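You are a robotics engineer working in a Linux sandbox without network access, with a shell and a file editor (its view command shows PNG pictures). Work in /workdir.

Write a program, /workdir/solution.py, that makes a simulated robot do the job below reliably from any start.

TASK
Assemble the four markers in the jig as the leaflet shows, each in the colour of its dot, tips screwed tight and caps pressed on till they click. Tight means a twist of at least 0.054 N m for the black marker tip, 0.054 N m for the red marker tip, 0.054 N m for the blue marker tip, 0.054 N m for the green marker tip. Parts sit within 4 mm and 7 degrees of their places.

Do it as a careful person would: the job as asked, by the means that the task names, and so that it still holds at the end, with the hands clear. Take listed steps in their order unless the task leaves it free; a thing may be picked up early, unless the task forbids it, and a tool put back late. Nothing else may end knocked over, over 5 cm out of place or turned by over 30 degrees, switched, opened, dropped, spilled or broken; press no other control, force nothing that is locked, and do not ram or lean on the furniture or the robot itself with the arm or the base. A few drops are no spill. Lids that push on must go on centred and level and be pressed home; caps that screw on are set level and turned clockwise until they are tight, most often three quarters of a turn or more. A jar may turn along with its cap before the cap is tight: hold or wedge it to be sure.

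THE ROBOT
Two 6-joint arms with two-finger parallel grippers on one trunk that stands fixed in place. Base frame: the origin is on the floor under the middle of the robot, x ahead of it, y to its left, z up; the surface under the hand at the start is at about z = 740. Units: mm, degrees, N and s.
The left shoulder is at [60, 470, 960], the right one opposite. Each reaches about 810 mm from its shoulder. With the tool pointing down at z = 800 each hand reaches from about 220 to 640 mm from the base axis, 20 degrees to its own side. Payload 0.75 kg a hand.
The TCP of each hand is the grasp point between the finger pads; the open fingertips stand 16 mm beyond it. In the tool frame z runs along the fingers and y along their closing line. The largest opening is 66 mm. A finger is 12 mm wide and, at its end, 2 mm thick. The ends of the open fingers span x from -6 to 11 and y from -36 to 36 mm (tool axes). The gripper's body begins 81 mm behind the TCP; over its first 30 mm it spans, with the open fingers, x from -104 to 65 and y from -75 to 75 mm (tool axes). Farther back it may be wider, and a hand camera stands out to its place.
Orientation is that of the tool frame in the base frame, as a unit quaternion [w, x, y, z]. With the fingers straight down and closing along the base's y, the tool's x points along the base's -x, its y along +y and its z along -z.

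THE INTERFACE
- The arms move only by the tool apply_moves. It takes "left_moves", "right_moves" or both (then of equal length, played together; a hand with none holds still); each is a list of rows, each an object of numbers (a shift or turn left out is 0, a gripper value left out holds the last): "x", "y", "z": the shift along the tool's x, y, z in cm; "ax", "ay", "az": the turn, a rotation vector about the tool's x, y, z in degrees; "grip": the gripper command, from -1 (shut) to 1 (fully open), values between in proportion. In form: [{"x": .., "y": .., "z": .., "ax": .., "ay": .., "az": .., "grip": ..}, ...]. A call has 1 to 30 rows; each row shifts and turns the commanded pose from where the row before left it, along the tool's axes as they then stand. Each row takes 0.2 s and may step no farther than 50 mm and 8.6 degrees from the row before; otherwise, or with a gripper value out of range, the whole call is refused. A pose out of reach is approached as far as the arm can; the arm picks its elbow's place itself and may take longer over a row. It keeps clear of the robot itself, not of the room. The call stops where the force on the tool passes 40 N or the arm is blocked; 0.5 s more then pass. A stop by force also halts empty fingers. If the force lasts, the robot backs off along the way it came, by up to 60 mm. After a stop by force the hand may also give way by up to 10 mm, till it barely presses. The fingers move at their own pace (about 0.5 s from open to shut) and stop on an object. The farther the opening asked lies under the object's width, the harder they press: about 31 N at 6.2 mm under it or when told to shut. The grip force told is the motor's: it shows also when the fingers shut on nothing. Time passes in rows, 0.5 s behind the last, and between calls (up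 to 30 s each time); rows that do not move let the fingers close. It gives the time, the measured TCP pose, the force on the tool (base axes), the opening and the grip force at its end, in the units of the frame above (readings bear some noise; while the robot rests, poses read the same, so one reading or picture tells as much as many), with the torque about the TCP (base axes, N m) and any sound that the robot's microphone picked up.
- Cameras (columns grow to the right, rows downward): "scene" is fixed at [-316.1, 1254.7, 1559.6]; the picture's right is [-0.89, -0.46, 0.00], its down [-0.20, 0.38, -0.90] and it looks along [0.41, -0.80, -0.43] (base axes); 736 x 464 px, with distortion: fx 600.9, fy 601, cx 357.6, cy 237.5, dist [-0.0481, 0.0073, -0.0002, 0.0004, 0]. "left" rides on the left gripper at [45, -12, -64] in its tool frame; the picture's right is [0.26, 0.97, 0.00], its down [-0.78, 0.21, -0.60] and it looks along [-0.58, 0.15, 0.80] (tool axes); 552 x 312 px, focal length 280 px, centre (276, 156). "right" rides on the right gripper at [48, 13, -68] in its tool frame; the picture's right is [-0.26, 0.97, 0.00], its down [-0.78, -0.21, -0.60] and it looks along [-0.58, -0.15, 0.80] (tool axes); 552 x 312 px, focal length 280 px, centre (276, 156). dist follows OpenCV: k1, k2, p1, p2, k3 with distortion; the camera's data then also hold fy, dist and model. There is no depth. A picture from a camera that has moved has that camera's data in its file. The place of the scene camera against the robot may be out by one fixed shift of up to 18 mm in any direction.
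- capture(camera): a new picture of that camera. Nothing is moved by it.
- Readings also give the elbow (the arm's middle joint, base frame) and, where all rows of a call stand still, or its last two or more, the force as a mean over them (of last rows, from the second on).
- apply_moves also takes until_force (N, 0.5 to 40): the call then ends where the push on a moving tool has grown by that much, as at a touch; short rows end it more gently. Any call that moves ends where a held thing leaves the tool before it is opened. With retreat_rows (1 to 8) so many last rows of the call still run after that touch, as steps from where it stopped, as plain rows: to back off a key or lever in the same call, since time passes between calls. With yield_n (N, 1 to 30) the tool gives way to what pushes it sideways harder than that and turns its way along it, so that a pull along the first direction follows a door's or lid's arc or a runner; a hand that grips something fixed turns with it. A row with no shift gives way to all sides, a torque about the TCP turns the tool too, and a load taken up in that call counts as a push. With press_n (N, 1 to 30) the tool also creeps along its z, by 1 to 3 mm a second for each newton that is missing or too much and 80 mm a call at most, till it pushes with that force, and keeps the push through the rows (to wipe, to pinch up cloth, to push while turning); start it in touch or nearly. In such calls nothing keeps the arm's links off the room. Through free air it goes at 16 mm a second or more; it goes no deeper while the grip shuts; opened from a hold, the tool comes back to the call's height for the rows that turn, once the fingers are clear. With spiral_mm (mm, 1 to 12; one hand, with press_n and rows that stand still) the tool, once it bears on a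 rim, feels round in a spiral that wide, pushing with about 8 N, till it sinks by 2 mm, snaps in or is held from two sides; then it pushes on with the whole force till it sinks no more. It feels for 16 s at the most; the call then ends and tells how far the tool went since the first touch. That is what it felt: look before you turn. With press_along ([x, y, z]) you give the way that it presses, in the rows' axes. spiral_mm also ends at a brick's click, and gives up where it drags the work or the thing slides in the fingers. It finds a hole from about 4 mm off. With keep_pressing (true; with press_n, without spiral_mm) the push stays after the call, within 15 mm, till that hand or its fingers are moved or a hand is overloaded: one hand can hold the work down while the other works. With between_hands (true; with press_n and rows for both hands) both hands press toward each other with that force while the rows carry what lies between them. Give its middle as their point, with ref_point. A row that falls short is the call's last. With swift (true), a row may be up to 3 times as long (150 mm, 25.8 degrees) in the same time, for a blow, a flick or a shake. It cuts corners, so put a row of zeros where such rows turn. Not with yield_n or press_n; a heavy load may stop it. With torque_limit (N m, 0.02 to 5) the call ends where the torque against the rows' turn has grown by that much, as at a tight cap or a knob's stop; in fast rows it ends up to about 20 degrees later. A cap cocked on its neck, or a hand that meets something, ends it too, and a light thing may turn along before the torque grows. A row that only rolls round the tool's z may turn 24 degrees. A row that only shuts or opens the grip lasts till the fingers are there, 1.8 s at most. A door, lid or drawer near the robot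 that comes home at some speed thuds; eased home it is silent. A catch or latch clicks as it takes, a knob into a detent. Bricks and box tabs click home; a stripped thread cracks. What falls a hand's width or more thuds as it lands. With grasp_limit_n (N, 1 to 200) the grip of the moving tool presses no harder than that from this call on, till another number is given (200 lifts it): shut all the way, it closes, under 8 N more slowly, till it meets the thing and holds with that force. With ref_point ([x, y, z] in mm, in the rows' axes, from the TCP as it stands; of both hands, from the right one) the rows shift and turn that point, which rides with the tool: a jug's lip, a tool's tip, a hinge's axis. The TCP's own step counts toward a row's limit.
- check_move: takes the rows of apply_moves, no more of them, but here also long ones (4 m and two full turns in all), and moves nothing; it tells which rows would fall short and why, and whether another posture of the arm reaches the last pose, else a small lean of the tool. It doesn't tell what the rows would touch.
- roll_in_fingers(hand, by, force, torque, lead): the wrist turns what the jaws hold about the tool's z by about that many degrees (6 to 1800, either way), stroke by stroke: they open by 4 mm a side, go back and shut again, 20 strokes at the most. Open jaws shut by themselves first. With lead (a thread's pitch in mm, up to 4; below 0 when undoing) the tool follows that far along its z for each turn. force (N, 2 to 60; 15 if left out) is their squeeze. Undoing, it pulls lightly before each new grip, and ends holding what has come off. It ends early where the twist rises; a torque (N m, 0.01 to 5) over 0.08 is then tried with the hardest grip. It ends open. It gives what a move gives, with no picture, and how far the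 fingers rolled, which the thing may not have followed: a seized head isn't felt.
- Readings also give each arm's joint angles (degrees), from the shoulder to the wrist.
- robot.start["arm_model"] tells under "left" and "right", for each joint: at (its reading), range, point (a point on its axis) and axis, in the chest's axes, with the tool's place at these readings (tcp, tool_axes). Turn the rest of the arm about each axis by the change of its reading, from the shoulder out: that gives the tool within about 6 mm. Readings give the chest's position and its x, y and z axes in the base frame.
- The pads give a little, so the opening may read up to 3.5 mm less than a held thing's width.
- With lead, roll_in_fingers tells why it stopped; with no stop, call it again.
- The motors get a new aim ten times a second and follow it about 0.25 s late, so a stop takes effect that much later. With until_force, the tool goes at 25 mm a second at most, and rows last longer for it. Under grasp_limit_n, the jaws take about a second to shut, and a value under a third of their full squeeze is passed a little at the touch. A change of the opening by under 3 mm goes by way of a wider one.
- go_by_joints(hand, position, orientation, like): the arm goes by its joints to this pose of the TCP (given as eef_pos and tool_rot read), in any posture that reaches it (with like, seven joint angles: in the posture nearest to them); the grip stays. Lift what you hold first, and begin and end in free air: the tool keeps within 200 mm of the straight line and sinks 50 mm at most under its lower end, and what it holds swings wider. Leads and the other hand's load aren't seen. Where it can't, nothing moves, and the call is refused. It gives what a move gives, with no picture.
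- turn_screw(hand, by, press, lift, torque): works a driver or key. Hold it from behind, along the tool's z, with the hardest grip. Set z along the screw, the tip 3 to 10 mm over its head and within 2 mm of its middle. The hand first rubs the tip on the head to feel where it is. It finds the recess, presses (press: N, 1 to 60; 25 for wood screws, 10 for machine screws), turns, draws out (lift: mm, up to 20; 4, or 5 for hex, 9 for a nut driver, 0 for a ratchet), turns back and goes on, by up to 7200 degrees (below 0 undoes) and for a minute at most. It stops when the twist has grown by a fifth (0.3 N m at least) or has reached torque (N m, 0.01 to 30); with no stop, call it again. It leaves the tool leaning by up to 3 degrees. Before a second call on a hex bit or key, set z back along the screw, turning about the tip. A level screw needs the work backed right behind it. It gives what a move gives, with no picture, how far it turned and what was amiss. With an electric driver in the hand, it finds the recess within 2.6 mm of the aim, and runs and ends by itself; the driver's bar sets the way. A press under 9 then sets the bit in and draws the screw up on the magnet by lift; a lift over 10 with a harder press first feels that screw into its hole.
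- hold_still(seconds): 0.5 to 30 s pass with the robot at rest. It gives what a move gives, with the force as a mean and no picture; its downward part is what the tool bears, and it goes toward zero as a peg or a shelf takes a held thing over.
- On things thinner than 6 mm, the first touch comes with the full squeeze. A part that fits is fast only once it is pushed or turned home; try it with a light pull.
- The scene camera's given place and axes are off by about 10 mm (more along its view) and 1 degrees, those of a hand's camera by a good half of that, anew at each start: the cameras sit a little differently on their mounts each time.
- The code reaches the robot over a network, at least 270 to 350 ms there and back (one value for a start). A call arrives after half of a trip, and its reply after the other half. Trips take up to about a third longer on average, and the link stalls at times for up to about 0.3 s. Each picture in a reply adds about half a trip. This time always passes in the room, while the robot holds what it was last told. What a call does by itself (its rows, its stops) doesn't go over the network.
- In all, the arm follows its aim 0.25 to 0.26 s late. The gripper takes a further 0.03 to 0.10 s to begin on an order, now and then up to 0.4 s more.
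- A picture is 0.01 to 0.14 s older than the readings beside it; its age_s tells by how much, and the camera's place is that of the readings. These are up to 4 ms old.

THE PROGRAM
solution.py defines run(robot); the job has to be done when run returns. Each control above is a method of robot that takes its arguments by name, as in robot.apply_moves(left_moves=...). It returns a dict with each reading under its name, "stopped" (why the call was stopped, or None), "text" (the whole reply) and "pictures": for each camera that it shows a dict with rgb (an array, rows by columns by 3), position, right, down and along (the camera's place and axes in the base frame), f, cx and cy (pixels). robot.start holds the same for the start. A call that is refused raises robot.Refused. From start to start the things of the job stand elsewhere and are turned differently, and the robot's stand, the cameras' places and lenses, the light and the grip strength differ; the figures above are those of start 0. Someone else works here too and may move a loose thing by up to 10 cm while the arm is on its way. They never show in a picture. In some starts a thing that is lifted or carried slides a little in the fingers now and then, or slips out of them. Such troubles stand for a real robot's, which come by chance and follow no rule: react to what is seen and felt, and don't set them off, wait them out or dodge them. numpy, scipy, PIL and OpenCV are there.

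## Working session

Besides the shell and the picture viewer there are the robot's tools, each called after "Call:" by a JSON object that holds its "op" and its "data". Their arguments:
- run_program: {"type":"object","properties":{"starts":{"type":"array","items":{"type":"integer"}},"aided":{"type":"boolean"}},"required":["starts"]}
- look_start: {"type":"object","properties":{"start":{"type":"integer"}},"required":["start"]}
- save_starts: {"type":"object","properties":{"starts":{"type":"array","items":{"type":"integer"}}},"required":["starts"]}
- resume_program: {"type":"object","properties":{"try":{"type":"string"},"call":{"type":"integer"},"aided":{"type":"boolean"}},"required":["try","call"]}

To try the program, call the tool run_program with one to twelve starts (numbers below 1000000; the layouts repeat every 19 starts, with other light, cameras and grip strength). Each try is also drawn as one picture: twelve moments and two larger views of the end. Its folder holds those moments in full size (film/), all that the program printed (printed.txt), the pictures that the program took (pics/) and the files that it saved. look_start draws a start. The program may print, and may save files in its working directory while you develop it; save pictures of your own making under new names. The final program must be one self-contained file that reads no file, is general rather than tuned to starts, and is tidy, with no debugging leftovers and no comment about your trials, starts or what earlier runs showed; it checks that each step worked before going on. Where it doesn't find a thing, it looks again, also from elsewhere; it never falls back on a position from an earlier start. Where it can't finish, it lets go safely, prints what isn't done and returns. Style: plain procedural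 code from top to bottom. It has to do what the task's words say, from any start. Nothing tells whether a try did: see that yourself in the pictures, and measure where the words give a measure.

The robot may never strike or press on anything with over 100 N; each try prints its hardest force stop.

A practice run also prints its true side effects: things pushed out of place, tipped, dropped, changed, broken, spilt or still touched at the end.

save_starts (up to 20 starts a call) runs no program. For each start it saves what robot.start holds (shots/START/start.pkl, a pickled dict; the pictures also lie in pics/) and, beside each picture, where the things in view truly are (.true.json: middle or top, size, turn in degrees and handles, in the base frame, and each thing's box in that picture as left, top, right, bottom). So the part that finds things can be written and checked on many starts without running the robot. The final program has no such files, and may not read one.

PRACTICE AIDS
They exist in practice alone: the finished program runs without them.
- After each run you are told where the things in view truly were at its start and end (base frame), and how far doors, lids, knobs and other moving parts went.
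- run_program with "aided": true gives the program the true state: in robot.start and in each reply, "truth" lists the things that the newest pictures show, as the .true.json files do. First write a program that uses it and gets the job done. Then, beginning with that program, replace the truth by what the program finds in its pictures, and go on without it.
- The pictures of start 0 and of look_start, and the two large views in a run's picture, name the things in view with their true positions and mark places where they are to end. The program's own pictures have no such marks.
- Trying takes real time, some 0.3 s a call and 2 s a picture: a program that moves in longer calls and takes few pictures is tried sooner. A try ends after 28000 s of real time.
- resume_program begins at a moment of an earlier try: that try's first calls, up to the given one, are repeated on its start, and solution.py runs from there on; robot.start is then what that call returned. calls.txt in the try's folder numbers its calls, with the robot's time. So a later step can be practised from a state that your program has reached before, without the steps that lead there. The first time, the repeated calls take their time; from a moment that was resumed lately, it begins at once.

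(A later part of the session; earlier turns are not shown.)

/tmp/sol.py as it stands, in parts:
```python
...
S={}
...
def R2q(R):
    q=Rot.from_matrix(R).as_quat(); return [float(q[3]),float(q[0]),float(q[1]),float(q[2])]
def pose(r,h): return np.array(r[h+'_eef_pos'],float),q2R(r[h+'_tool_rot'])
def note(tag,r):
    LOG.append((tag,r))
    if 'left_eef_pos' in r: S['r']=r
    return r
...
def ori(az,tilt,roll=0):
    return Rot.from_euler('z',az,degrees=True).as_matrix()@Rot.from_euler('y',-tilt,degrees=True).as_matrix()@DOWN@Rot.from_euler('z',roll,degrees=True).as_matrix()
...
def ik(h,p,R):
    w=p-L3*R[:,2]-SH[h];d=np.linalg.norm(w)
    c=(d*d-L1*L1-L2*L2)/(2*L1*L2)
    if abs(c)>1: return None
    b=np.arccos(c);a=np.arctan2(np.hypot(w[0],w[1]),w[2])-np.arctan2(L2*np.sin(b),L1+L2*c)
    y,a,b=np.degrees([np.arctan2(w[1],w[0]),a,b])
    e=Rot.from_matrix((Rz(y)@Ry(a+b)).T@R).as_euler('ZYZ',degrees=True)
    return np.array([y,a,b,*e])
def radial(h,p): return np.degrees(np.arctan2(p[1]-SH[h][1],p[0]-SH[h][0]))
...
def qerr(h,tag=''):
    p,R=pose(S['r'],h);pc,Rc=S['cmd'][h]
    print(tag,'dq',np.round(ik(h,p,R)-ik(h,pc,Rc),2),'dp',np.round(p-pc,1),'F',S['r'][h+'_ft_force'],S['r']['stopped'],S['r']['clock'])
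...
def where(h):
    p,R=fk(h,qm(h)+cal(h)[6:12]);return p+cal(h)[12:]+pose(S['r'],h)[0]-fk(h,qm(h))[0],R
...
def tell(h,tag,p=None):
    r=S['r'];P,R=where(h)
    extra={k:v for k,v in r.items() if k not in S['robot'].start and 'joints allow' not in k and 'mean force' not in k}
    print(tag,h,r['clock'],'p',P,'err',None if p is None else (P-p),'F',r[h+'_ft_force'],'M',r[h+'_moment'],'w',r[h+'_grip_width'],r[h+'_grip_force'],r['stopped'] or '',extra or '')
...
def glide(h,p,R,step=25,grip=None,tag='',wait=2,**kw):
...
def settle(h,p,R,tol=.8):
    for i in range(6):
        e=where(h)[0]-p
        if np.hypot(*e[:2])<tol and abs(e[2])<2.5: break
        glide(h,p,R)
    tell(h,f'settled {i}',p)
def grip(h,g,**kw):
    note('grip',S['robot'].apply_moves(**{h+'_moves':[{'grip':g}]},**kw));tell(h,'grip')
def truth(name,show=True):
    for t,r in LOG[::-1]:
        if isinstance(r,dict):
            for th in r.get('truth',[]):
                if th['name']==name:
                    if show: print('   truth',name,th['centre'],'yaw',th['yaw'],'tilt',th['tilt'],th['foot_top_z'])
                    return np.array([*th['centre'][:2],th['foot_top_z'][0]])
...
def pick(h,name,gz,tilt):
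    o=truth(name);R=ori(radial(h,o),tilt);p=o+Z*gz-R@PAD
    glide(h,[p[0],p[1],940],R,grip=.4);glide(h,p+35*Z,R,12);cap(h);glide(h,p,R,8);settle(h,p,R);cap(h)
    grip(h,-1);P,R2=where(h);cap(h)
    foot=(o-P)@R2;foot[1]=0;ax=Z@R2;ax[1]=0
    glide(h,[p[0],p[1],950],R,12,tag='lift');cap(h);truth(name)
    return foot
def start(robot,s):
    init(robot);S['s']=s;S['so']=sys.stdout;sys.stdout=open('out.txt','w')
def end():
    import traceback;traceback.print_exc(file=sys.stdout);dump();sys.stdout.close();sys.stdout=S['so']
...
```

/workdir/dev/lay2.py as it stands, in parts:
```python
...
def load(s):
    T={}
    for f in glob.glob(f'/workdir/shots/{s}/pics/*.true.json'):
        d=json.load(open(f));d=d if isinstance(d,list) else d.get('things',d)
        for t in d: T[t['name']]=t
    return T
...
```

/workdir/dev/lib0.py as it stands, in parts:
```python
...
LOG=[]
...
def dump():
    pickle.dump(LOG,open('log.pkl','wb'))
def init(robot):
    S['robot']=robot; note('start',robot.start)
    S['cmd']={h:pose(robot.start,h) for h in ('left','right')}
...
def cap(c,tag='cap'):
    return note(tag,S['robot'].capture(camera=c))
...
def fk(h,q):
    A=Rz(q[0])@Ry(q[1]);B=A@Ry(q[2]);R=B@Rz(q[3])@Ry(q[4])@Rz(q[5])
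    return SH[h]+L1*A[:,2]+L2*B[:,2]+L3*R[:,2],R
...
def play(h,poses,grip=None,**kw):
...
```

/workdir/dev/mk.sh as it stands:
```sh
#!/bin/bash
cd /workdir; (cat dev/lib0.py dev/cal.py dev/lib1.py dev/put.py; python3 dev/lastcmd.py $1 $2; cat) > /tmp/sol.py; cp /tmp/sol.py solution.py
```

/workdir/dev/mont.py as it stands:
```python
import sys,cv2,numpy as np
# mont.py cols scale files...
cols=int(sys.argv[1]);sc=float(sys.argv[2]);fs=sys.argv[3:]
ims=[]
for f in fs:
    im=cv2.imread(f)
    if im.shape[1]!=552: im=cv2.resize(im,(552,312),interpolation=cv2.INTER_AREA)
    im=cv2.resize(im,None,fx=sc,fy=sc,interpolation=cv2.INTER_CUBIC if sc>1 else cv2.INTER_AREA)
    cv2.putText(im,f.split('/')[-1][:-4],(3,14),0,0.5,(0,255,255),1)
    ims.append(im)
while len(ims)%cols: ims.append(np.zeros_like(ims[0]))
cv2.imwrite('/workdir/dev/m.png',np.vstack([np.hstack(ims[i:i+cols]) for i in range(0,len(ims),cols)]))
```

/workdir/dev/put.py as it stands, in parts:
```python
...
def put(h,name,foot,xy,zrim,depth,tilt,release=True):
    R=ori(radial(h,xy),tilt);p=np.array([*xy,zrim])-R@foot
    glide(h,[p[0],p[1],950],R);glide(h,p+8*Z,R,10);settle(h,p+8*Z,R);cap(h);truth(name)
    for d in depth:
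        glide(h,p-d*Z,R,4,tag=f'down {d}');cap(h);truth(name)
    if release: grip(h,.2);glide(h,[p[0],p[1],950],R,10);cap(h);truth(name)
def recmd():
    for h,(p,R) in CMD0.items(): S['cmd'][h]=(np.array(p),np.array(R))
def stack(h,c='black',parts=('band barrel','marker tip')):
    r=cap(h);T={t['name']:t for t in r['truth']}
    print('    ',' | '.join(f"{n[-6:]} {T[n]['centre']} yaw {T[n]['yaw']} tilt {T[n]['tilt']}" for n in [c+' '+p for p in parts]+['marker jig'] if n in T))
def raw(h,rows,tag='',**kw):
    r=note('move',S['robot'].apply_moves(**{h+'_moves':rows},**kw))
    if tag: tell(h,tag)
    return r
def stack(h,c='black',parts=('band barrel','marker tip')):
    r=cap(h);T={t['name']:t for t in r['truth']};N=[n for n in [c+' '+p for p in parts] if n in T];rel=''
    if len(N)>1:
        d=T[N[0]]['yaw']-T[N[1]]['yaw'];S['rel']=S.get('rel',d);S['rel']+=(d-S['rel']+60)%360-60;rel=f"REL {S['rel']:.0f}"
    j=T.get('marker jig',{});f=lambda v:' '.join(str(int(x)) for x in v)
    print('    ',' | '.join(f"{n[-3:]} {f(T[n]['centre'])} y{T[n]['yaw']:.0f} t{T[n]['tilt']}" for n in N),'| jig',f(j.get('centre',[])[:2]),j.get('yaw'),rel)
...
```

```bash
cd /workdir; sed "s/ err None//" runs/015_start3/out.txt | cut -c1-250
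```

```text
     rel 450 123 795 y-1 t0 | tip 450 123 860 y-99 t0 | jig 450 10 -90.0 REL 818
free [-0.01, 0.04, 0.03, -0.01, 0.05, 0.0, 0.02, -0.01, 0.02, 0.03, 0.02, 0.03, 0.04, 0.05, -0.02, 0.0] 0.0175
still [0.02, 0.03, 0.0, 0.03, 0.0, 0.01, -0.02, 0.02] 0.01125
clock: 377.4
left_eef_pos: [450.2, 125.3, 856.0]
left_tool_rot: [-0.002, -0.339, 0.941, -0.024]
left_ft_force: [-1.8, 1.9, 0.4]
left_mean force: [-2.19, 1.6, 0.48]
left_moment: [-0.04, -0.06, 0.02]
left_grip_width: 32.9
left_grip_force: 0.1
left_joint angles: [40.9, 38.0, 0.0, 72.3, 1.6, 67.4, 79.8]
left_elbow: [235.0, 317.9, 1160.0]
right_eef_pos: [403.5, -54.7, 905.3]
right_tool_rot: [0.269, -0.
shut 382.0 [449.2 122.8 855.7] F [-9.8, 9.3, -0.2] Mz 0.0 w 19.9       rel 450 122 795 y-1 t0 | tip 450 123 860 y-99 t0 | jig 450 10 -90.0 REL 818
N5 0 389.5 [450.  119.5 855.3] F [-4.1, 3.0, 7.8] Mz 0.06 w 19.9       rel 451 121 795 y-26 t2 | tip 451 119 860 y-124 t2 | jig 450 10 -90.0 REL 818
N5 1 395.4 [449.1 120.5 855.3] F [2.0, -2.7, 6.3] Mz 0.04 w 19.9       rel 451 122 795 y-51 t1 | tip 450 120 860 y-149 t1 | jig 450 10 -90.0 REL 818
N5 2 401.3 [449.5 122.4 855.2] F [1.4, -3.2, 7.8] Mz 0.06 w 19.9       rel 451 122 795 y-78 t0 | tip 451 122 860 y-176 t0 | jig 450 10 -90.0 REL 818
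   M [0.07, 0.07, 0.07, 0.06, 0.09, 0.05, 0.06, 0.04, 0.02, 0.06, 0.06, 0.06] 0.05916666666666668
N10 0 408.8 [450.3 122.7 854.9] F [-1.0, 0.3, 12.2] Mz 0.12 w 19.9       rel 451 122 795 y-104 t1 | tip 452 122 860 y158 t1 | jig 450 10 -90.0 REL 818
N10 1 414.8 [450.3 122.8 854.6] F [2.5, -2.2, 12.6] Mz 0.06 w 19.8       rel 451 122 795 y-128 t1 | tip 452 122 860 y132 t1 | jig 450 10 -90.0 REL 820
N10 2 420.8 [449.7 123.3 854.3] F [-2.1, 2.5, 12.8] Mz 0.05 w 19.6       rel 451 123 795 y-153 t0 | tip 452 122 860 y107 t0 | jig 450 10 -90.0 REL 820
   M [0.09, 0.11, 0.1, 0.12, 0.01, 0.03, 0.08, 0.06, 0.0, 0.07, 0.04, 0.05] 0.06333333333333335
N15 0 428.4 [450.5 122.2 853.7] F [5.3, -5.4, 17.4] Mz 0.07 w 19.6       rel 451 122 795 y-172 t2 | tip 452 120 860 y81 t2 | jig 450 10 -90.0 REL 827
N15 1 434.3 [448.9 122.3 852.9] F [0.4, -0.1, 17.9] Mz 0.09 w 19.6       rel 451 122 795 y163 t1 | tip 450 120 860 y56 t1 | jig 450 10 -90.0 REL 827
N15 2 440.2 [448.4 123.8 851.9] F [-1.9, 1.6, 16.2] Mz 0.09 w 19.8       rel 450 122 795 y138 t1 | tip 449 122 860 y32 t1 | jig 450 10 -90.0 REL 826
   M [0.03, 0.04, 0.08, 0.07, 0.16, 0.06, 0.08, 0.09, 0.05, 0.13, 0.05, 0.09] 0.07750000000000001
N20 0 448.0 [448.8 124.1 850.4] F [-6.0, 5.1, 18.7] Mz 0.15 w 19.9       rel 450 122 795 y113 t1 | tip 449 123 860 y6 t1 | jig 450 10 -90.0 REL 827
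N20 1 453.8 [450.6 124.5 850.3] F [-2.6, 2.8, 21.5] Mz 0.15 w 19.9       rel 451 122 795 y87 t1 | tip 451 124 860 y-20 t1 | jig 450 10 -90.0 REL 827
N20 2 459.7 [451.8 123.7 850. ] F [3.7, -2.7, 25.1] Mz 0.08 w 19.8       rel 452 122 795 y61 t1 | tip 453 123 860 y-45 t1 | jig 450 10 -90.0 REL 826
   M [0.13, 0.07, 0.14, 0.15, 0.07, 0.09, 0.12, 0.15, 0.13, 0.11, 0.07, 0.08] 0.1091666666666667
back 467.5 [444.1 129.  846.9] F [-5.5, 5.2, 0.5] Mz 0.06 w 33.8       rel 451 122 795 y65 t0 | tip 451 122 860 y-41 t0 | jig 450 10 -90.0 REL 826
shut 470.9 [449.7 123.3 852.6] F [-9.6, 9.1, 0.0] Mz -0.03 w 19.9       rel 451 122 795 y65 t0 | tip 451 122 860 y-41 t0 | jig 450 10 -90.0 REL 826
N10 0 478.5 [450.9 119.  851.6] F [-0.7, -1.1, 11.4] Mz 0.09 w 19.9       rel 451 121 795 y39 t4 | tip 452 116 860 y-68 t4 | jig 450 10 -90.0 REL 827
N10 1 484.5 [449.8 121.9 851. ] F [5.5, -6.1, 15.5] Mz 0.05 w 19.9       rel 451 122 795 y12 t1 | tip 450 120 860 y-94 t1 | jig 450 10 -90.0 REL 826
N10 2 490.5 [450.6 124.1 850.8] F [3.3, -3.7, 13.8] Mz 0.1 w 19.9       rel 451 123 795 y-13 t0 | tip 451 123 860 y-120 t1 | jig 450 10 -90.0 REL 827
   M [0.12, 0.12, 0.13, 0.09, 0.08, 0.12, 0.11, 0.05, 0.08, 0.05, 0.1, 0.1] 0.09583333333333334
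N20 0 498.3 [451.2 123.5 850.5] F [-4.7, 2.9, 22.7] Mz 0.09 w 19.9       rel 451 122 795 y-39 t0 | tip 452 122 860 y-145 t0 | jig 450 10 -90.0 REL 826
N20 1 504.2 [451.7 123.5 850.7] F [-5.6, 4.0, 19.0] Mz 0.1 w 19.9       rel 452 123 795 y-64 t1 | tip 453 123 860 y-171 t1 | jig 450 10 -90.0 REL 827
N20 2 510.1 [451.2 123.  850.6] F [-1.3, 1.2, 19.7] Mz 0.11 w 19.8       rel 452 123 795 y-90 t1 | tip 452 122 860 y164 t1 | jig 450 10 -90.0 REL 826
   M [0.13, 0.07, 0.1, 0.09, 0.07, 0.11, 0.1, 0.1, 0.1, 0.09, 0.12, 0.11] 0.09916666666666668
N25 0 517.8 [451.2 120.7 849.9] F [-1.1, -0.6, 30.1] Mz 0.17 w 19.6       rel 452 121 795 y-115 t2 | tip 452 119 860 y139 t2 | jig 450 10 -90.0 REL 826
N25 1 523.8 [448.5 120.2 850. ] F [-2.3, -1.1, 27.9] Mz 0.14 w 19.8       rel 451 121 795 y-139 t3 | tip 449 118 860 y114 t3 | jig 450 10 -90.0 REL 827
N25 2 530.0 [446.9 121.5 850.2] F [-5.9, 1.1, 28.0] Mz 0.18 w 19.9       rel 450 122 795 y-164 t2 | tip 447 121 860 y89 t3 | jig 450 10 -90.0 REL 827
   M [0.11, 0.15, 0.16, 0.17, 0.13, 0.2, 0.18, 0.14, 0.14, 0.16, 0.18, 0.18] 0.15833333333333335
N30 0 537.6 [449.6 123.4 850. ] F [-9.7, 5.2, 34.5] Mz 0.22 w 20.2       rel 452 122 795 y170 t0 | tip 451 123 860 y64 t1 | jig 451 10 -90.0 REL 826
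N30 1 543.7 [451.1 124.6 850.2] F [-7.7, 4.1, 33.3] Mz 0.05 w 20.2       rel 452 123 795 y144 t2 | tip 453 124 860 y38 t2 | jig 451 10 -90.0 REL 826
N30 2 549.5 [451.7 125.1 850.1] F [-1.6, 0.2, 34.4] Mz 0.1 w 19.9       rel 452 123 795 y119 t2 | tip 455 124 860 y12 t2 | jig 451 10 -90.0 REL 827
   M [0.09, 0.09, 0.21, 0.22, 0.17, 0.15, 0.1, 0.05, 0.14, 0.17, 0.11, 0.1] 0.13333333333333336
back 557.2 [459.6 162.8 853.5] F [1.2, 24.8, 15.0] Mz -1.19 w 31.5       rel 433 141 796 y123 t8 | tip 433 131 860 y19 t10 | jig 442 32 -85.0 REL 824
NoneType: None
```

```bash
cd /workdir; grep -n " 46[67]\.\| 468\." runs/015_start3/calls.txt
cat >> dev/put.py <<'E'
def sync(h):
    # make the commanded pose known again: a joint move to a pose just above
    p,R=pose(S['r'],h);q=ik(h,p,R)
    note('joints',S['robot'].go_by_joints(hand=h,position=[float(v) for v in p],orientation=R2q(R)));S['cmd'][h]=(p,R);tell(h,'sync');print(S['r']['text'][-300:])
E
dev/mk.sh 015_start3 <<'E'
def run(robot):
    start(robot,3);recmd()
    try:
        h='left';P=('band barrel','marker tip','marker cap')
        glide('right',[380,-330,950],ori(20,0))
        raw(h,[{'z':-2}]*5+[{'az':20}]*7);sync(h)
        glide(h,[450,122,960],ori(-42,0),tag='chk')
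        f=pick(h,'black marker cap',28,18);print('foot',f)
        put(h,'black marker cap',f,(450.3,122.3),886,[10,20,28,34],18,False);stack(h,parts=P)
        R=ori(radial(h,(450,122)),18);grip(h,.2);glide(h,where(h)[0]+60*Z,R,10);stack(h,parts=P)
        R=ori(radial(h,(450,122)),0);glide(h,[450.3,122.3,940],R,grip=-1)
        glide('right',[400,-50,900],ori(65,45));stack('right',parts=P)
        top=truth('black marker cap')[2]+41
        p=np.array([450.3,122.3,top])-R@[2.8,0,16];glide(h,p+4*Z,R,8);settle(h,p+4*Z,R)
        for d in range(2,30,3):
            r=glide(h,p-d*Z-R@[-.25*d,0,0],R,3,tag=f'press {d}');qerr(h);stack('right',parts=P)
            if 'click' in r['text']: print(r['text'][-500:]);break
        glide(h,p+30*Z,R,8);stack('right',parts=P)
    finally:
        end()
E
```

```text
309:309 467.5 s apply_moves
310:310 467.9 s capture
```

Call:
{"op": "resume_program", "data": {"try": "015_start3", "call": 309, "aided": true}}

```text
start 3: the program ran to its end; ended at 586 s after 72 calls; force stops 0; side effects: none; picture: runs/016_start3/film.png
truly, at the start (base frame, mm): marker jig middle [450.0, 10.0, 761.0], turned -90.0 degrees; black band barrel middle [591.0, 342.0, 779.0], turned 47.0 degrees; black ink core middle [433.0, 349.0, 789.0], turned -94.0 degrees; red band barrel middle [476.0, 374.0, 779.0], turned -110.0 degrees; red ink core middle [427.0, 245.0, 789.0], turned -94.0 degrees; blue band barrel middle [348.0, 178.0, 779.0], turned 29.0 degrees; blue ink core middle [436.0, 401.0, 789.0], turned -94.0 degrees; green band barrel middle [581.0, 281.0, 779.0], turned -43.0 degrees; green ink core middle [430.0, 297.0, 789.0], turned -94.0 degrees; black marker tip middle [551.0, -379.0, 766.0], turned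 30.0 degrees; black marker cap middle [536.0, 37.0, 760.0], turned 141.0 degrees; red marker tip middle [283.0, -275.0, 766.0], turned 48.0 degrees; red marker cap middle [509.0, -425.0, 760.0], turned -19.0 degrees; blue marker tip middle [300.0, -326.0, 766.0], turned 117.0 degrees; blue marker cap middle [286.0, -216.0, 760.0], turned -20.0 degrees; green marker tip middle [350.0, -170.0, 766.0], turned 40.0 degrees
truly, at the end (base frame, mm): marker jig middle [450.0, 10.0, 761.0], turned -90.0 degrees; black band barrel middle [450.0, 122.0, 795.0], turned 65.0 degrees; red band barrel middle [476.0, 374.0, 779.0], turned -110.0 degrees; red ink core middle [426.0, 245.0, 789.0], turned -93.0 degrees; blue band barrel middle [348.0, 178.0, 779.0], turned 29.0 degrees; blue ink core middle [435.0, 401.0, 789.0], turned -93.0 degrees; green band barrel middle [581.0, 281.0, 779.0], turned -43.0 degrees; green ink core middle [429.0, 297.0, 789.0], turned -93.0 degrees; black marker tip middle [450.0, 122.0, 860.0], turned -42.0 degrees; black marker cap middle [450.0, 122.0, 875.0], turned 142.0 degrees; red marker cap middle [509.0, -425.0, 760.0], turned -19.0 degrees; blue marker tip middle [300.0, -326.0, 766.0], turned 117.0 degrees; blue marker cap middle [286.0, -216.0, 760.0], turned -20.0 degrees; green marker tip middle [350.0, -170.0, 766.0], turned 40.0 degrees; green marker cap middle [315.0, -52.0, 760.0], turned 74.0 degrees; barrel rack middle [401.0, 325.0, 749.0], turned -93.0 degrees
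```

```bash
cd /workdir; ls runs | tail -2; sed "s/ err None//" runs/016_start3/out.txt | cut -c1-250; ls runs/016_start3/pics | grep png | tr '\n' ' '
```

```text
015_start3
016_start3
sync left 475.8 p [440.8 136.5 928.2] F [2.7, -2.0, 3.6] M [0.05, 0.11, -0.01] w 33.8 0.0  
force: [-2.7, -1.8, -2.0]
right_moment: [0.04, -0.19, 0.03]
right_grip_width: 39.8
right_grip_force: 0.0
right_joint angles: [22.2, 0.2, 0.0, 110.3, 3.1, 68.1, -0.9]
right_elbow: [116.0, -447.1, 1259.9]
chest position: [0.0, 0.1, 959.8]
chest axes: [[1.0, 0.0, 0.0], [0.0, 1.0, 0.0], [0.0, 0.0, 1.0]]
chk left 478.0 p [449.1 123.1 950.2] err [-0.9  1.1 -9.8] F [-6.0, 6.0, -3.0] M [-0.05, -0.08, 0.01] w 33.8 0.1  
   truth black marker cap [536.0, 37.0, 760.0] yaw 141.0 tilt 0 [740.0, 781.0]
settled 5 left 496.4 p [533.5  39.9 764.6] err [ -2.4   2.9 -11.7] F [5.9, -6.1, 1.2] M [0.22, 0.15, 0.01] w 46.6 0.1  
grip left 498.1 p [533.6  39.8 764.5] F [-5.2, 4.1, 0.8] M [-0.14, -0.1, 0.01] w 21.9 24.1  
lift left 503.3 p [533.9  38.  924.9] err [ -2.1   1.  -25.1] F [8.9, -8.4, 0.3] M [0.19, 0.09, 0.01] w 21.9 23.8  
   truth black marker cap [536.0, 38.0, 920.0] yaw 141.0 tilt 1 [899.0, 941.0]
foot [ 3.6  0.  24.5]
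settled 5 left 518.5 p [444.6 126.2 909.4] err [-2.7  1.2 -9.1] F [6.8, -5.7, 0.8] M [0.18, 0.28, 0.0] w 21.9 23.4  
   truth black marker cap [448.0, 124.0, 905.0] yaw 142.0 tilt 0 [885.0, 926.0]
down 10 left 521.0 p [444.5 127.3 889.5] err [ -2.7   2.3 -11. ] F [3.9, -2.1, 0.0] M [-0.03, -0.11, -0.02] w 21.9 23.8  
   truth black marker cap [448.0, 124.0, 885.0] yaw 142.0 tilt 0 [865.0, 906.0]
down 20 left 523.1 p [444.5 126.1 887. ] err [-2.7  1.1 -3.5] F [-1.1, 0.3, 1.1] M [0.05, 0.11, 0.06] w 21.9 24.6  
   truth black marker cap [448.0, 123.0, 883.0] yaw 142.0 tilt 1 [862.0, 903.0]
down 28 left 525.4 p [446.2 126.  879.8] err [-1.1  0.9 -2.6] F [3.4, -4.0, 4.5] M [0.1, 0.06, 0.02] w 21.9 24.1  
   truth black marker cap [450.0, 123.0, 876.0] yaw 142.0 tilt 1 [855.0, 896.0]
down 34 left 527.6 p [447.5 125.  878.2] err [ 0.3 -0.1  1.8] F [-1.0, 1.1, 4.6] M [-0.18, -0.26, 0.02] w 21.9 23.9  {'heard': 'snap'}
   truth black marker cap [451.0, 122.0, 875.0] yaw 142.0 tilt 0 [854.0, 895.0]
     rel 451 122 795 y65 t0 | tip 451 122 860 y-41 t0 | cap 451 122 875 y142 t0 | jig 450 10 -90.0 REL 106
grip left 529.6 p [445.9 126.3 877.8] F [-2.6, 3.0, 1.1] M [-0.21, -0.17, 0.0] w 39.9 0.2  
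     rel 451 122 795 y65 t0 | tip 451 122 860 y-41 t0 | cap 451 122 875 y142 t0 | jig 450 10 -90.0 REL 106
     rel 451 122 795 y65 t0 | tip 451 122 860 y-41 t0 | cap 451 122 875 y142 t0 | jig 450 10 -90.0 REL 106
   truth black marker cap [451.0, 122.0, 875.0] yaw 142.0 tilt 0 [854.0, 895.0]
settled 5 left 551.4 p [450.9 121.4 912. ] err [-1.5  1.  -3. ] F [-3.2, 2.4, 3.6] M [0.02, -0.06, 0.01] w 0.0 18.7  
press 2 left 553.2 p [452.4 119.4 911.9] err [ 0.4 -1.4  2.9] F [7.1, -5.6, 14.0] M [0.24, 0.35, -0.02] w 0.0 19.1  
 dq [-0.1  0.4 -0.5  0.1  0.2 -0.2] dp [ 0.3 -1.3 -1.6] F [7.1, -5.6, 14.0] None 553.2
     rel 452 121 795 y65 t3 | tip 454 119 860 y-41 t3 | cap 455 118 875 y142 t3 | jig 450 10 -90.0 REL 106
press 5 left 555.8 p [451.9 120.6 911.9] err [ 0.4 -0.7  5.9] F [2.1, -1.3, 12.3] M [0.11, 0.21, -0.01] w 0.0 18.3  
 dq [-0.1 -0.1 -0.1  0.1 -0.  -0.2] dp [ 0.3 -0.6  1.5] F [2.1, -1.3, 12.3] None 555.8
     rel 452 121 795 y65 t3 | tip 454 119 860 y-41 t3 | cap 454 119 875 y142 t3 | jig 450 10 -90.0 REL 106
press 8 left 558.5 p [451.6 121.5 911.3] err [ 0.7 -0.3  8.3] F [-5.2, 5.8, 12.4] M [-0.1, -0.1, -0.01] w 0.0 18.9  
 dq [ 0.1 -0.4 -0.1 -0.1  0.1  0.1] dp [ 0.6 -0.2  3.9] F [-5.2, 5.8, 12.4] None 558.5
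     rel 451 122 795 y65 t2 | tip 453 120 860 y-41 t2 | cap 454 119 875 y142 t2 | jig 450 10 -90.0 REL 106
press 11 left 561.2 p [452.8 120.8 911.8] err [ 2.5 -1.5 11.8] F [6.4, -4.1, 17.8] M [0.14, 0.0, -0.01] w 0.0 18.4  
 dq [-0.1 -0.6 -0.3  0.3 -0.2 -0.4] dp [ 2.3 -1.3  7.4] F [6.4, -4.1, 17.8] None 561.2
     rel 452 121 795 y65 t3 | tip 454 119 860 y-41 t3 | cap 455 119 874 y142 t3 | jig 450 10 -90.0 REL 106
press 14 left 564.4 p [451.5 120.2 911.8] err [ 1.7 -2.6 14.8] F [-1.0, 0.8, 15.3] M [-0.03, -0.09, -0.03] w 0.0 18.8  
 dq [-0.1 -0.9 -0.3 -0.1 -0.1  0.1] dp [ 1.6 -2.4 10.6] F [-1.0, 0.8, 15.3] None 564.4
     rel 451 121 795 y65 t3 | tip 453 119 860 y-42 t3 | cap 454 118 875 y142 t3 | jig 450 10 -90.0 REL 107
press 17 left 567.8 p [451.6 121.7 911.8] err [ 2.4 -1.5 17.8] F [5.6, -4.2, 20.4] M [0.3, 0.35, -0.01] w 0.0 19.3  
 dq [-0.  -1.2 -0.5  0.2  0.3 -0. ] dp [ 2.2 -1.3 13.5] F [5.6, -4.2, 20.4] None 567.8
     rel 451 121 795 y65 t2 | tip 453 120 860 y-42 t2 | cap 454 120 874 y142 t2 | jig 450 10 -90.0 REL 107
press 20 left 571.3 p [451.6 121.6 911.6] err [ 2.9 -2.1 20.6] F [5.8, -6.0, 22.6] M [0.14, 0.19, -0.02] w 0.0 18.7  
 dq [ 0.  -1.5 -0.6  0.1  0.2  0. ] dp [ 2.7 -1.9 16.4] F [5.8, -6.0, 22.6] None 571.3
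     rel 452 121 795 y65 t2 | tip 454 120 860 y-42 t2 | cap 454 119 874 y142 t2 | jig 450 10 -90.0 REL 107
press 23 left 575.0 p [452.4 121.4 911.5] err [ 4.3 -2.9 23.5] F [-1.4, 0.9, 22.3] M [0.05, -0.11, -0.03] w 0.0 18.1  
 dq [ 0.  -1.7 -0.8  0.1  0.1  0.1] dp [ 4.1 -2.6 19.3] F [-1.4, 0.9, 22.3] None 575.0
     rel 452 121 795 y65 t3 | tip 454 119 860 y-42 t3 | cap 454 119 874 y142 t3 | jig 450 10 -90.0 REL 107
press 26 left 579.0 p [451.  122.6 911.5] err [ 3.5 -2.1 26.5] F [-4.7, 6.0, 19.8] M [0.07, -0.09, -0.04] w 0.0 18.9  
 dq [ 0.1 -2.1 -0.6 -0.   0.4  0.1] dp [ 3.2 -1.9 22.3] F [-4.7, 6.0, 19.8] None 579.0
     rel 451 121 795 y65 t2 | tip 453 120 860 y-42 t2 | cap 453 120 874 y142 t2 | jig 450 10 -90.0 REL 107
press 29 left 582.8 p [451.9 121.8 911.4] err [ 4.9 -3.5 29.4] F [0.1, 1.3, 27.5] M [0.09, -0.02, -0.01] w 0.0 19.3  
 dq [ 0.  -2.5 -0.5  0.2 -0.1 -0.2] dp [ 4.6 -3.2 25.3] F [0.1, 1.3, 27.5] None 582.8
     rel 452 121 795 y65 t3 | tip 454 119 860 y-42 t3 | cap 454 119 874 y142 t2 | jig 450 10 -90.0 REL 107
     rel 450 122 795 y65 t0 | tip 450 122 860 y-42 t0 | cap 450 122 875 y142 t0 | jig 450 10 -90.0 REL 107
NoneType: None
365_left.png 373_left.png 375_left.png 378_left.png 387_left.png 389_left.png 391_left.png 393_left.png 395_left.png 396_left.png 400_left.png 403_right.png 412_right.png 414_right.png 416_right.png 419_right.png 421_right.png 423_right.png 425_right.png 427_right.png 429_right.png 431_right.png 433_right.png 
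```

```bash
cd /workdir/runs/016_start3/pics; python3 /workdir/dev/mont.py 3 0.9 373_left.png 387_left.png 395_left.png 396_left.png 400_left.png 433_right.png
```

```text
(no output)
```

View /workdir/dev/m.png

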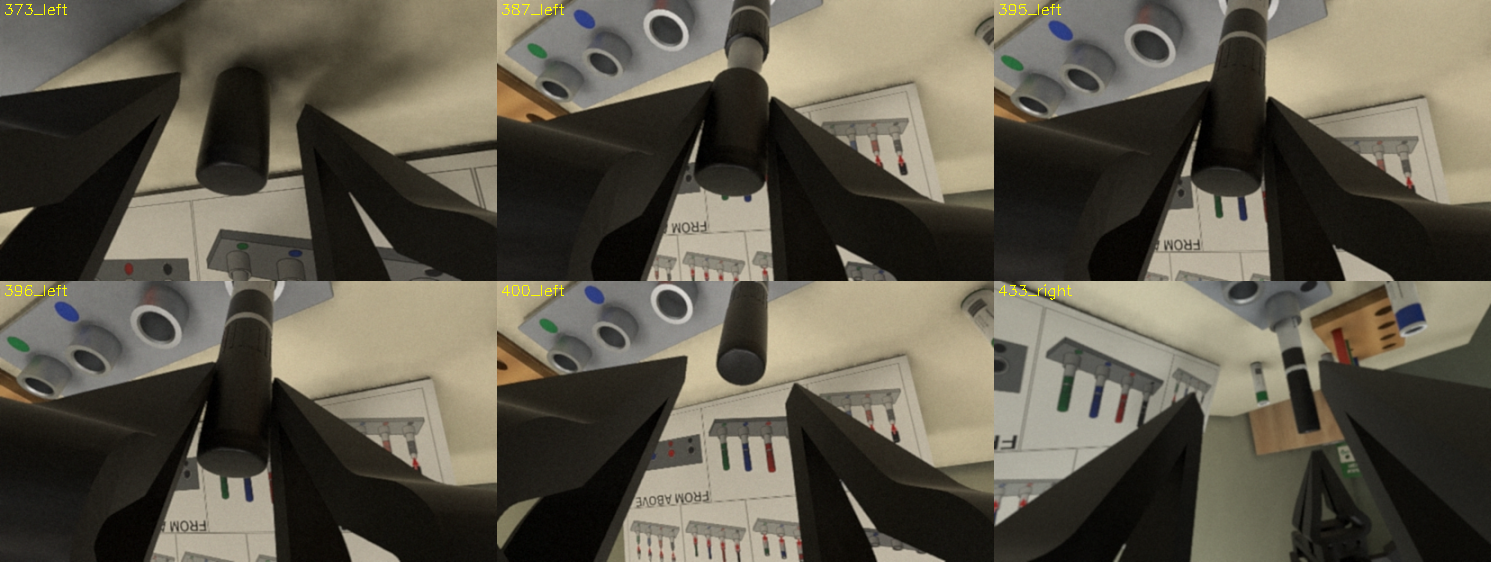

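```bash
cd /workdir; sed -n '/^def run/,$p' runs/005_start7/solution.py; cd runs/005_start7/pics; python3 /workdir/dev/mont.py 3 0.9 $(ls *_left.png | head -12)
```

```text
def run(robot):
    init(robot)
    try:
        for h,s in (('right',-1),('left',1)):
            o='left' if h=='right' else 'right'
            play(o,[(np.array([300,-s*480,1050.]),ori(0,0))])
            for g in (1,0.3,-0.35,-1):
                play(h,[(np.array([300,s*480,1050.]),ori(0,0))]*4,grip=g);cap(h,'fing')
            for (x,y,z,t,daz) in [(300,480,1050,0,0),(450,450,1050,0,0),(300,250,1050,0,0),(450,250,1050,0,0),(280,100,1050,0,0),(400,60,1040,15,0),(400,60,980,10,0),(400,60,920,5,0),(400,60,890,0,0),(400,60,890,0,40),(400,60,890,0,-40),(400,60,890,0,-90),(400,60,890,0,0),(400,60,920,5,0),(450,0,920,25,0),(400,60,890,25,0),(350,120,890,20,0),(350,120,890,0,0),(280,250,890,0,0),(330,400,890,0,0),(450,400,890,0,0),(530,350,890,0,0),(450,250,890,0,0)]:
                p=np.array([x,s*y,z],float);R=ori(radial(h,p)+daz,t)
                q=ik(h,p,R)
                if q is None or q[2]<20: print('skip',x,y,z);continue
                play(h,[(p,R)]*2,grip=1);qerr(h);cap(h)
    finally:
        dump()
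        print('.'*3000)
```

View /workdir/dev/m.png

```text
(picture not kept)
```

```bash
cd /workdir; cat dev/an7.py; python3 -c "
import pickle,numpy as np
d=pickle.load(open('dev/shape.pkl','rb'))
for x in d:
  if isinstance(x,dict):
    for k,v in x.items(): print(k,np.round(v,2).tolist())
  else: print(x)
"
```

```text
from vis0 import *
from scipy.optimize import least_squares,minimize
G0=np.array([7.,-3,16,1.0,-10,0,20,20,16]) # xa xb zt t xc yc xd yd ztb
def poly(g,s,w):
    xa,xb,zt,t,xc,yc,xd,yd,zb=g
    P=np.array([[xd,yd,-15],[xa,t,zt],[xa,0,zt],[xb,0,zb],[xc,yc,-25]]);P[:,1]=s*(P[:,1]+w/2);return P
def mk(c,x): return dict(c,p=c['mp']+x[:3],R=Rot.from_rotvec(x[3:6],degrees=True).as_matrix()@c['mR'])
SETS=[]
for s in (3,7,15):
    L=pickle.load(open(f'runs/005_start{s}/log.pkl','rb'));V=list(views(L))
    for h in ('left','right'):
        c0=[c for t,hh,c,r in V if hh==h][0];p0,R0=pose(L[0][1],h)
        base=dict(f=c0['f'],c=c0['c'],mp=(c0['p']-p0)@R0,mR=R0.T@c0['R'],key=(s,h))
        im=np.percentile([c['rgb'] for t,hh,c,r in V if hh==h and t=='cap'],75,axis=0)
        SETS.append([dict(base,rgb=im,w=66.)]+[dict(base,rgb=c['rgb'],w=r[h+'_grip_width']) for t,hh,c,r in V if hh==h and t=='fing' and 30<r[h+'_grip_width']<60])
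for s in range(19):
    if s in (3,7,15): continue
    d=pickle.load(open(f'shots/{s}/start.pkl','rb'))
    for h in ('left','right'):
        c0=cam_of(d['pictures'][h]);p0,R0=pose(d,h)
        SETS.append([dict(f=c0['f'],c=c0['c'],mp=(c0['p']-p0)@R0,mR=R0.T@c0['R'],key=(s,h),rgb=c0['rgb'],w=66.)])
Wt=np.array([(np.eye(5)[i]*(1-u)+np.eye(5)[i+1]*u) for i,n in ((0,25),(2,8),(3,25)) for u in np.linspace(.12,.9,n)]);SEG=np.repeat([0,2,3],[25,8,25])
def pts(c,x,g):
    cam=mk(c,x);U=[];Nn=[]
    for s in (1,-1):
        P=poly(g,s,c['w']);U.append(proj(cam,Wt@P));t=np.diff(proj(cam,P),axis=0)[SEG];Nn.append(s*t[:,::-1]*[-1,1]/np.linalg.norm(t,axis=1)[:,None])
    return np.vstack(U),np.vstack(Nn)
X=np.zeros((len(SETS),6));g=G0.copy()
for k,St in enumerate(SETS):
    for c in St: prepare(c);c['dark']=np.clip((0.45-c['im'].mean(2)/c['ref'])/.2,0,1).astype(np.float32)
def coarse(k):
    c=SETS[k][0]
    for sg in (10,4):
        d=cv2.GaussianBlur(c['dark'],(0,0),sg)
        def cost(x):
            u,n=pts(c,np.r_[x,0,0,0],g);return (sample(d,(u+n*sg)[None])-sample(d,(u-n*sg)[None])).sum()
        x0=X[k,:3] if sg==4 else np.zeros(3)
        X[k]=np.r_[minimize(cost,x0,method='Nelder-Mead',options=dict(initial_simplex=np.vstack([x0,x0+3*np.eye(3)]),xatol=.1,fatol=.1)).x,0,0,0]
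for rnd,reach in enumerate((20,14,10,6,4,8,5,3,3)):
    n_use=6 if rnd<5 else len(SETS)
    if rnd in (0,5):
        for k in range(n_use): coarse(k)
    OBS=[]
    for k,St in enumerate(SETS[:n_use]):
        for c in St:
            u,n=pts(c,X[k],g);t=np.arange(-reach-1,reach+1.01,.25)
            I=sample(c['lin'].mean(2) if reach<5 else -c['dark'],u[:,None]+t[None,:,None]*n[:,None]);gr=I[:,8:]-I[:,:-8];i=gr.argmax(1)
            ok=(u>3).all(1)&(u<[548,308]).all(1)&(gr.max(1)>.04)
            OBS.append((k,c,u+t[4:-4][i,None]*n,n,ok))
    for it in range(4):
        N=9+6*n_use;H=np.zeros((N,N));b=np.zeros(N);rs=[]
        for k,c,e,n,ok in OBS:
            f=lambda v:((pts(c,v[9:],v[:9])[0]-e)*n).sum(1)[ok]
            v=np.r_[g,X[k]];r=f(v);J=np.array([(f(v+1e-3*d)-r)/1e-3 for d in np.eye(15)]).T;w=1/(1+(r/(reach/6))**2);ix=np.r_[0:9,9+6*k:15+6*k]
            H[np.ix_(ix,ix)]+=J.T@(J*w[:,None]);b[ix]-=J.T@(w*r);rs.append(np.median(abs(r)))
        pr=np.r_[np.full(9,1e-3),np.tile([1/25]*3+[1]*3,n_use)];v=np.r_[g-G0,X[:n_use].ravel()]
        d=np.linalg.solve(H+np.diag(pr),b-pr*v);g+=d[:9];X[:n_use]+=d[9:].reshape(-1,6)
    print(g,np.median(rs).round(2),np.max(rs).round(2))
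for k,St in enumerate(SETS): print(St[0]['key'],St[0]['mp'].round(1),X[k].round(1))
print(X.std(0))
pickle.dump((g,{St[0]['key']:X[k] for k,St in enumerate(SETS)}),open('dev/fing.pkl','wb'))
sheet([draw(SETS[k][-1],pts(SETS[k][-1],X[k],g)[0],1.) for k in (0,1,2,8,13,20)],3)
pitch 74.96
sy -0.37
dy -31.42
top 15.17
hx 150.0
hy 45.0
barrel [[0.0, 0.0, 1.0], [0.0, 10.5, 1.0], [0.74, 10.9, 2.0], [56.23, 10.74, 1.0], [75.21, 10.74, 2.0], [78.0, 11.32, 2.0], [78.0, 7.72, 3.0], [3.0, 7.5, 3.0], [3.0, 0.0, 0.0]]
core [[11.57, 0.0, 1.0], [11.57, 6.81, 1.0], [86.0, 6.81, 1.0], [86.0, 0.0, 0.0]]
tip [[0.0, 0.0, 3.0], [0.0, 10.71, 1.0], [19.86, 10.71, 1.0], [19.86, 7.93, 2.0], [28.0, 8.17, 2.0], [43.68, 2.92, 2.0], [43.68, 3.17, 1.0], [51.0, 1.71, 1.0], [52.0, 0.0, 0.0]]
cap [[0.0, 0.0, 3.0], [0.0, 11.17, 1.0], [41.0, 10.88, 1.0], [41.0, 0.0, 0.0]]
socket [[12.0, 17.01, 4.0], [42.46, 17.03, 5.0], [42.46, 12.83, 3.0], [14.5, 11.5, 3.0], [14.5, 0.0, 0.0]]
dot [[16.63, 8.43, 1.0], [16.63, 0.0, 0.0]]
```

```bash
cd /workdir; (cat dev/lib0.py; cat <<'E'
VIEWS=[(240,400,1060,0,-5),(240,250,1060,-5,0),(240,90,1060,-10,0),(280,130,1060,-55,0),(330,60,930,-25,0),(450,90,1020,75,0),(520,430,1010,-90,0),(330,340,960,-35,15)]
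def run(robot):
    init(robot)
    try:
        for h,s in (('left',1),('right',-1)): play(h,[(np.array([240,s*400,1060.]),ori(0,-5))])
        for h,s in (('left',1),('right',-1)):
            for (x,y,z,az,t) in VIEWS:
                p=np.array([x,s*y,z],float);R=ori(s*az,t)
                play(h,[(p,R)]*2,grip=1);cap(h)
            for x,y,t in ((300,400,0),(600,400,0),(690,430,30)):
                p=np.array([x,s*y,950.]);R=ori(radial(h,p),t);play(h,[(p,R)]);q=ik(h,p,R)
                for d in (1,-1):
                    LOG.append(('mark',(h,x,d)))
                    play(h,[fk(h,q-3*d)]*3+[fk(h,q-2*d),fk(h,q-d),fk(h,q)]);play(h,[fk(h,q)]*5)
                    for k in range(1,7): play(h,[fk(h,q-d*k*np.array([.15,.55,.2,.2,.2,.2]))])
            play(h,[(np.array([240,s*400,1060.]),ori(0,-5))])
    finally:
        dump()
E
) > solution.py
```

```text
(no output)
```

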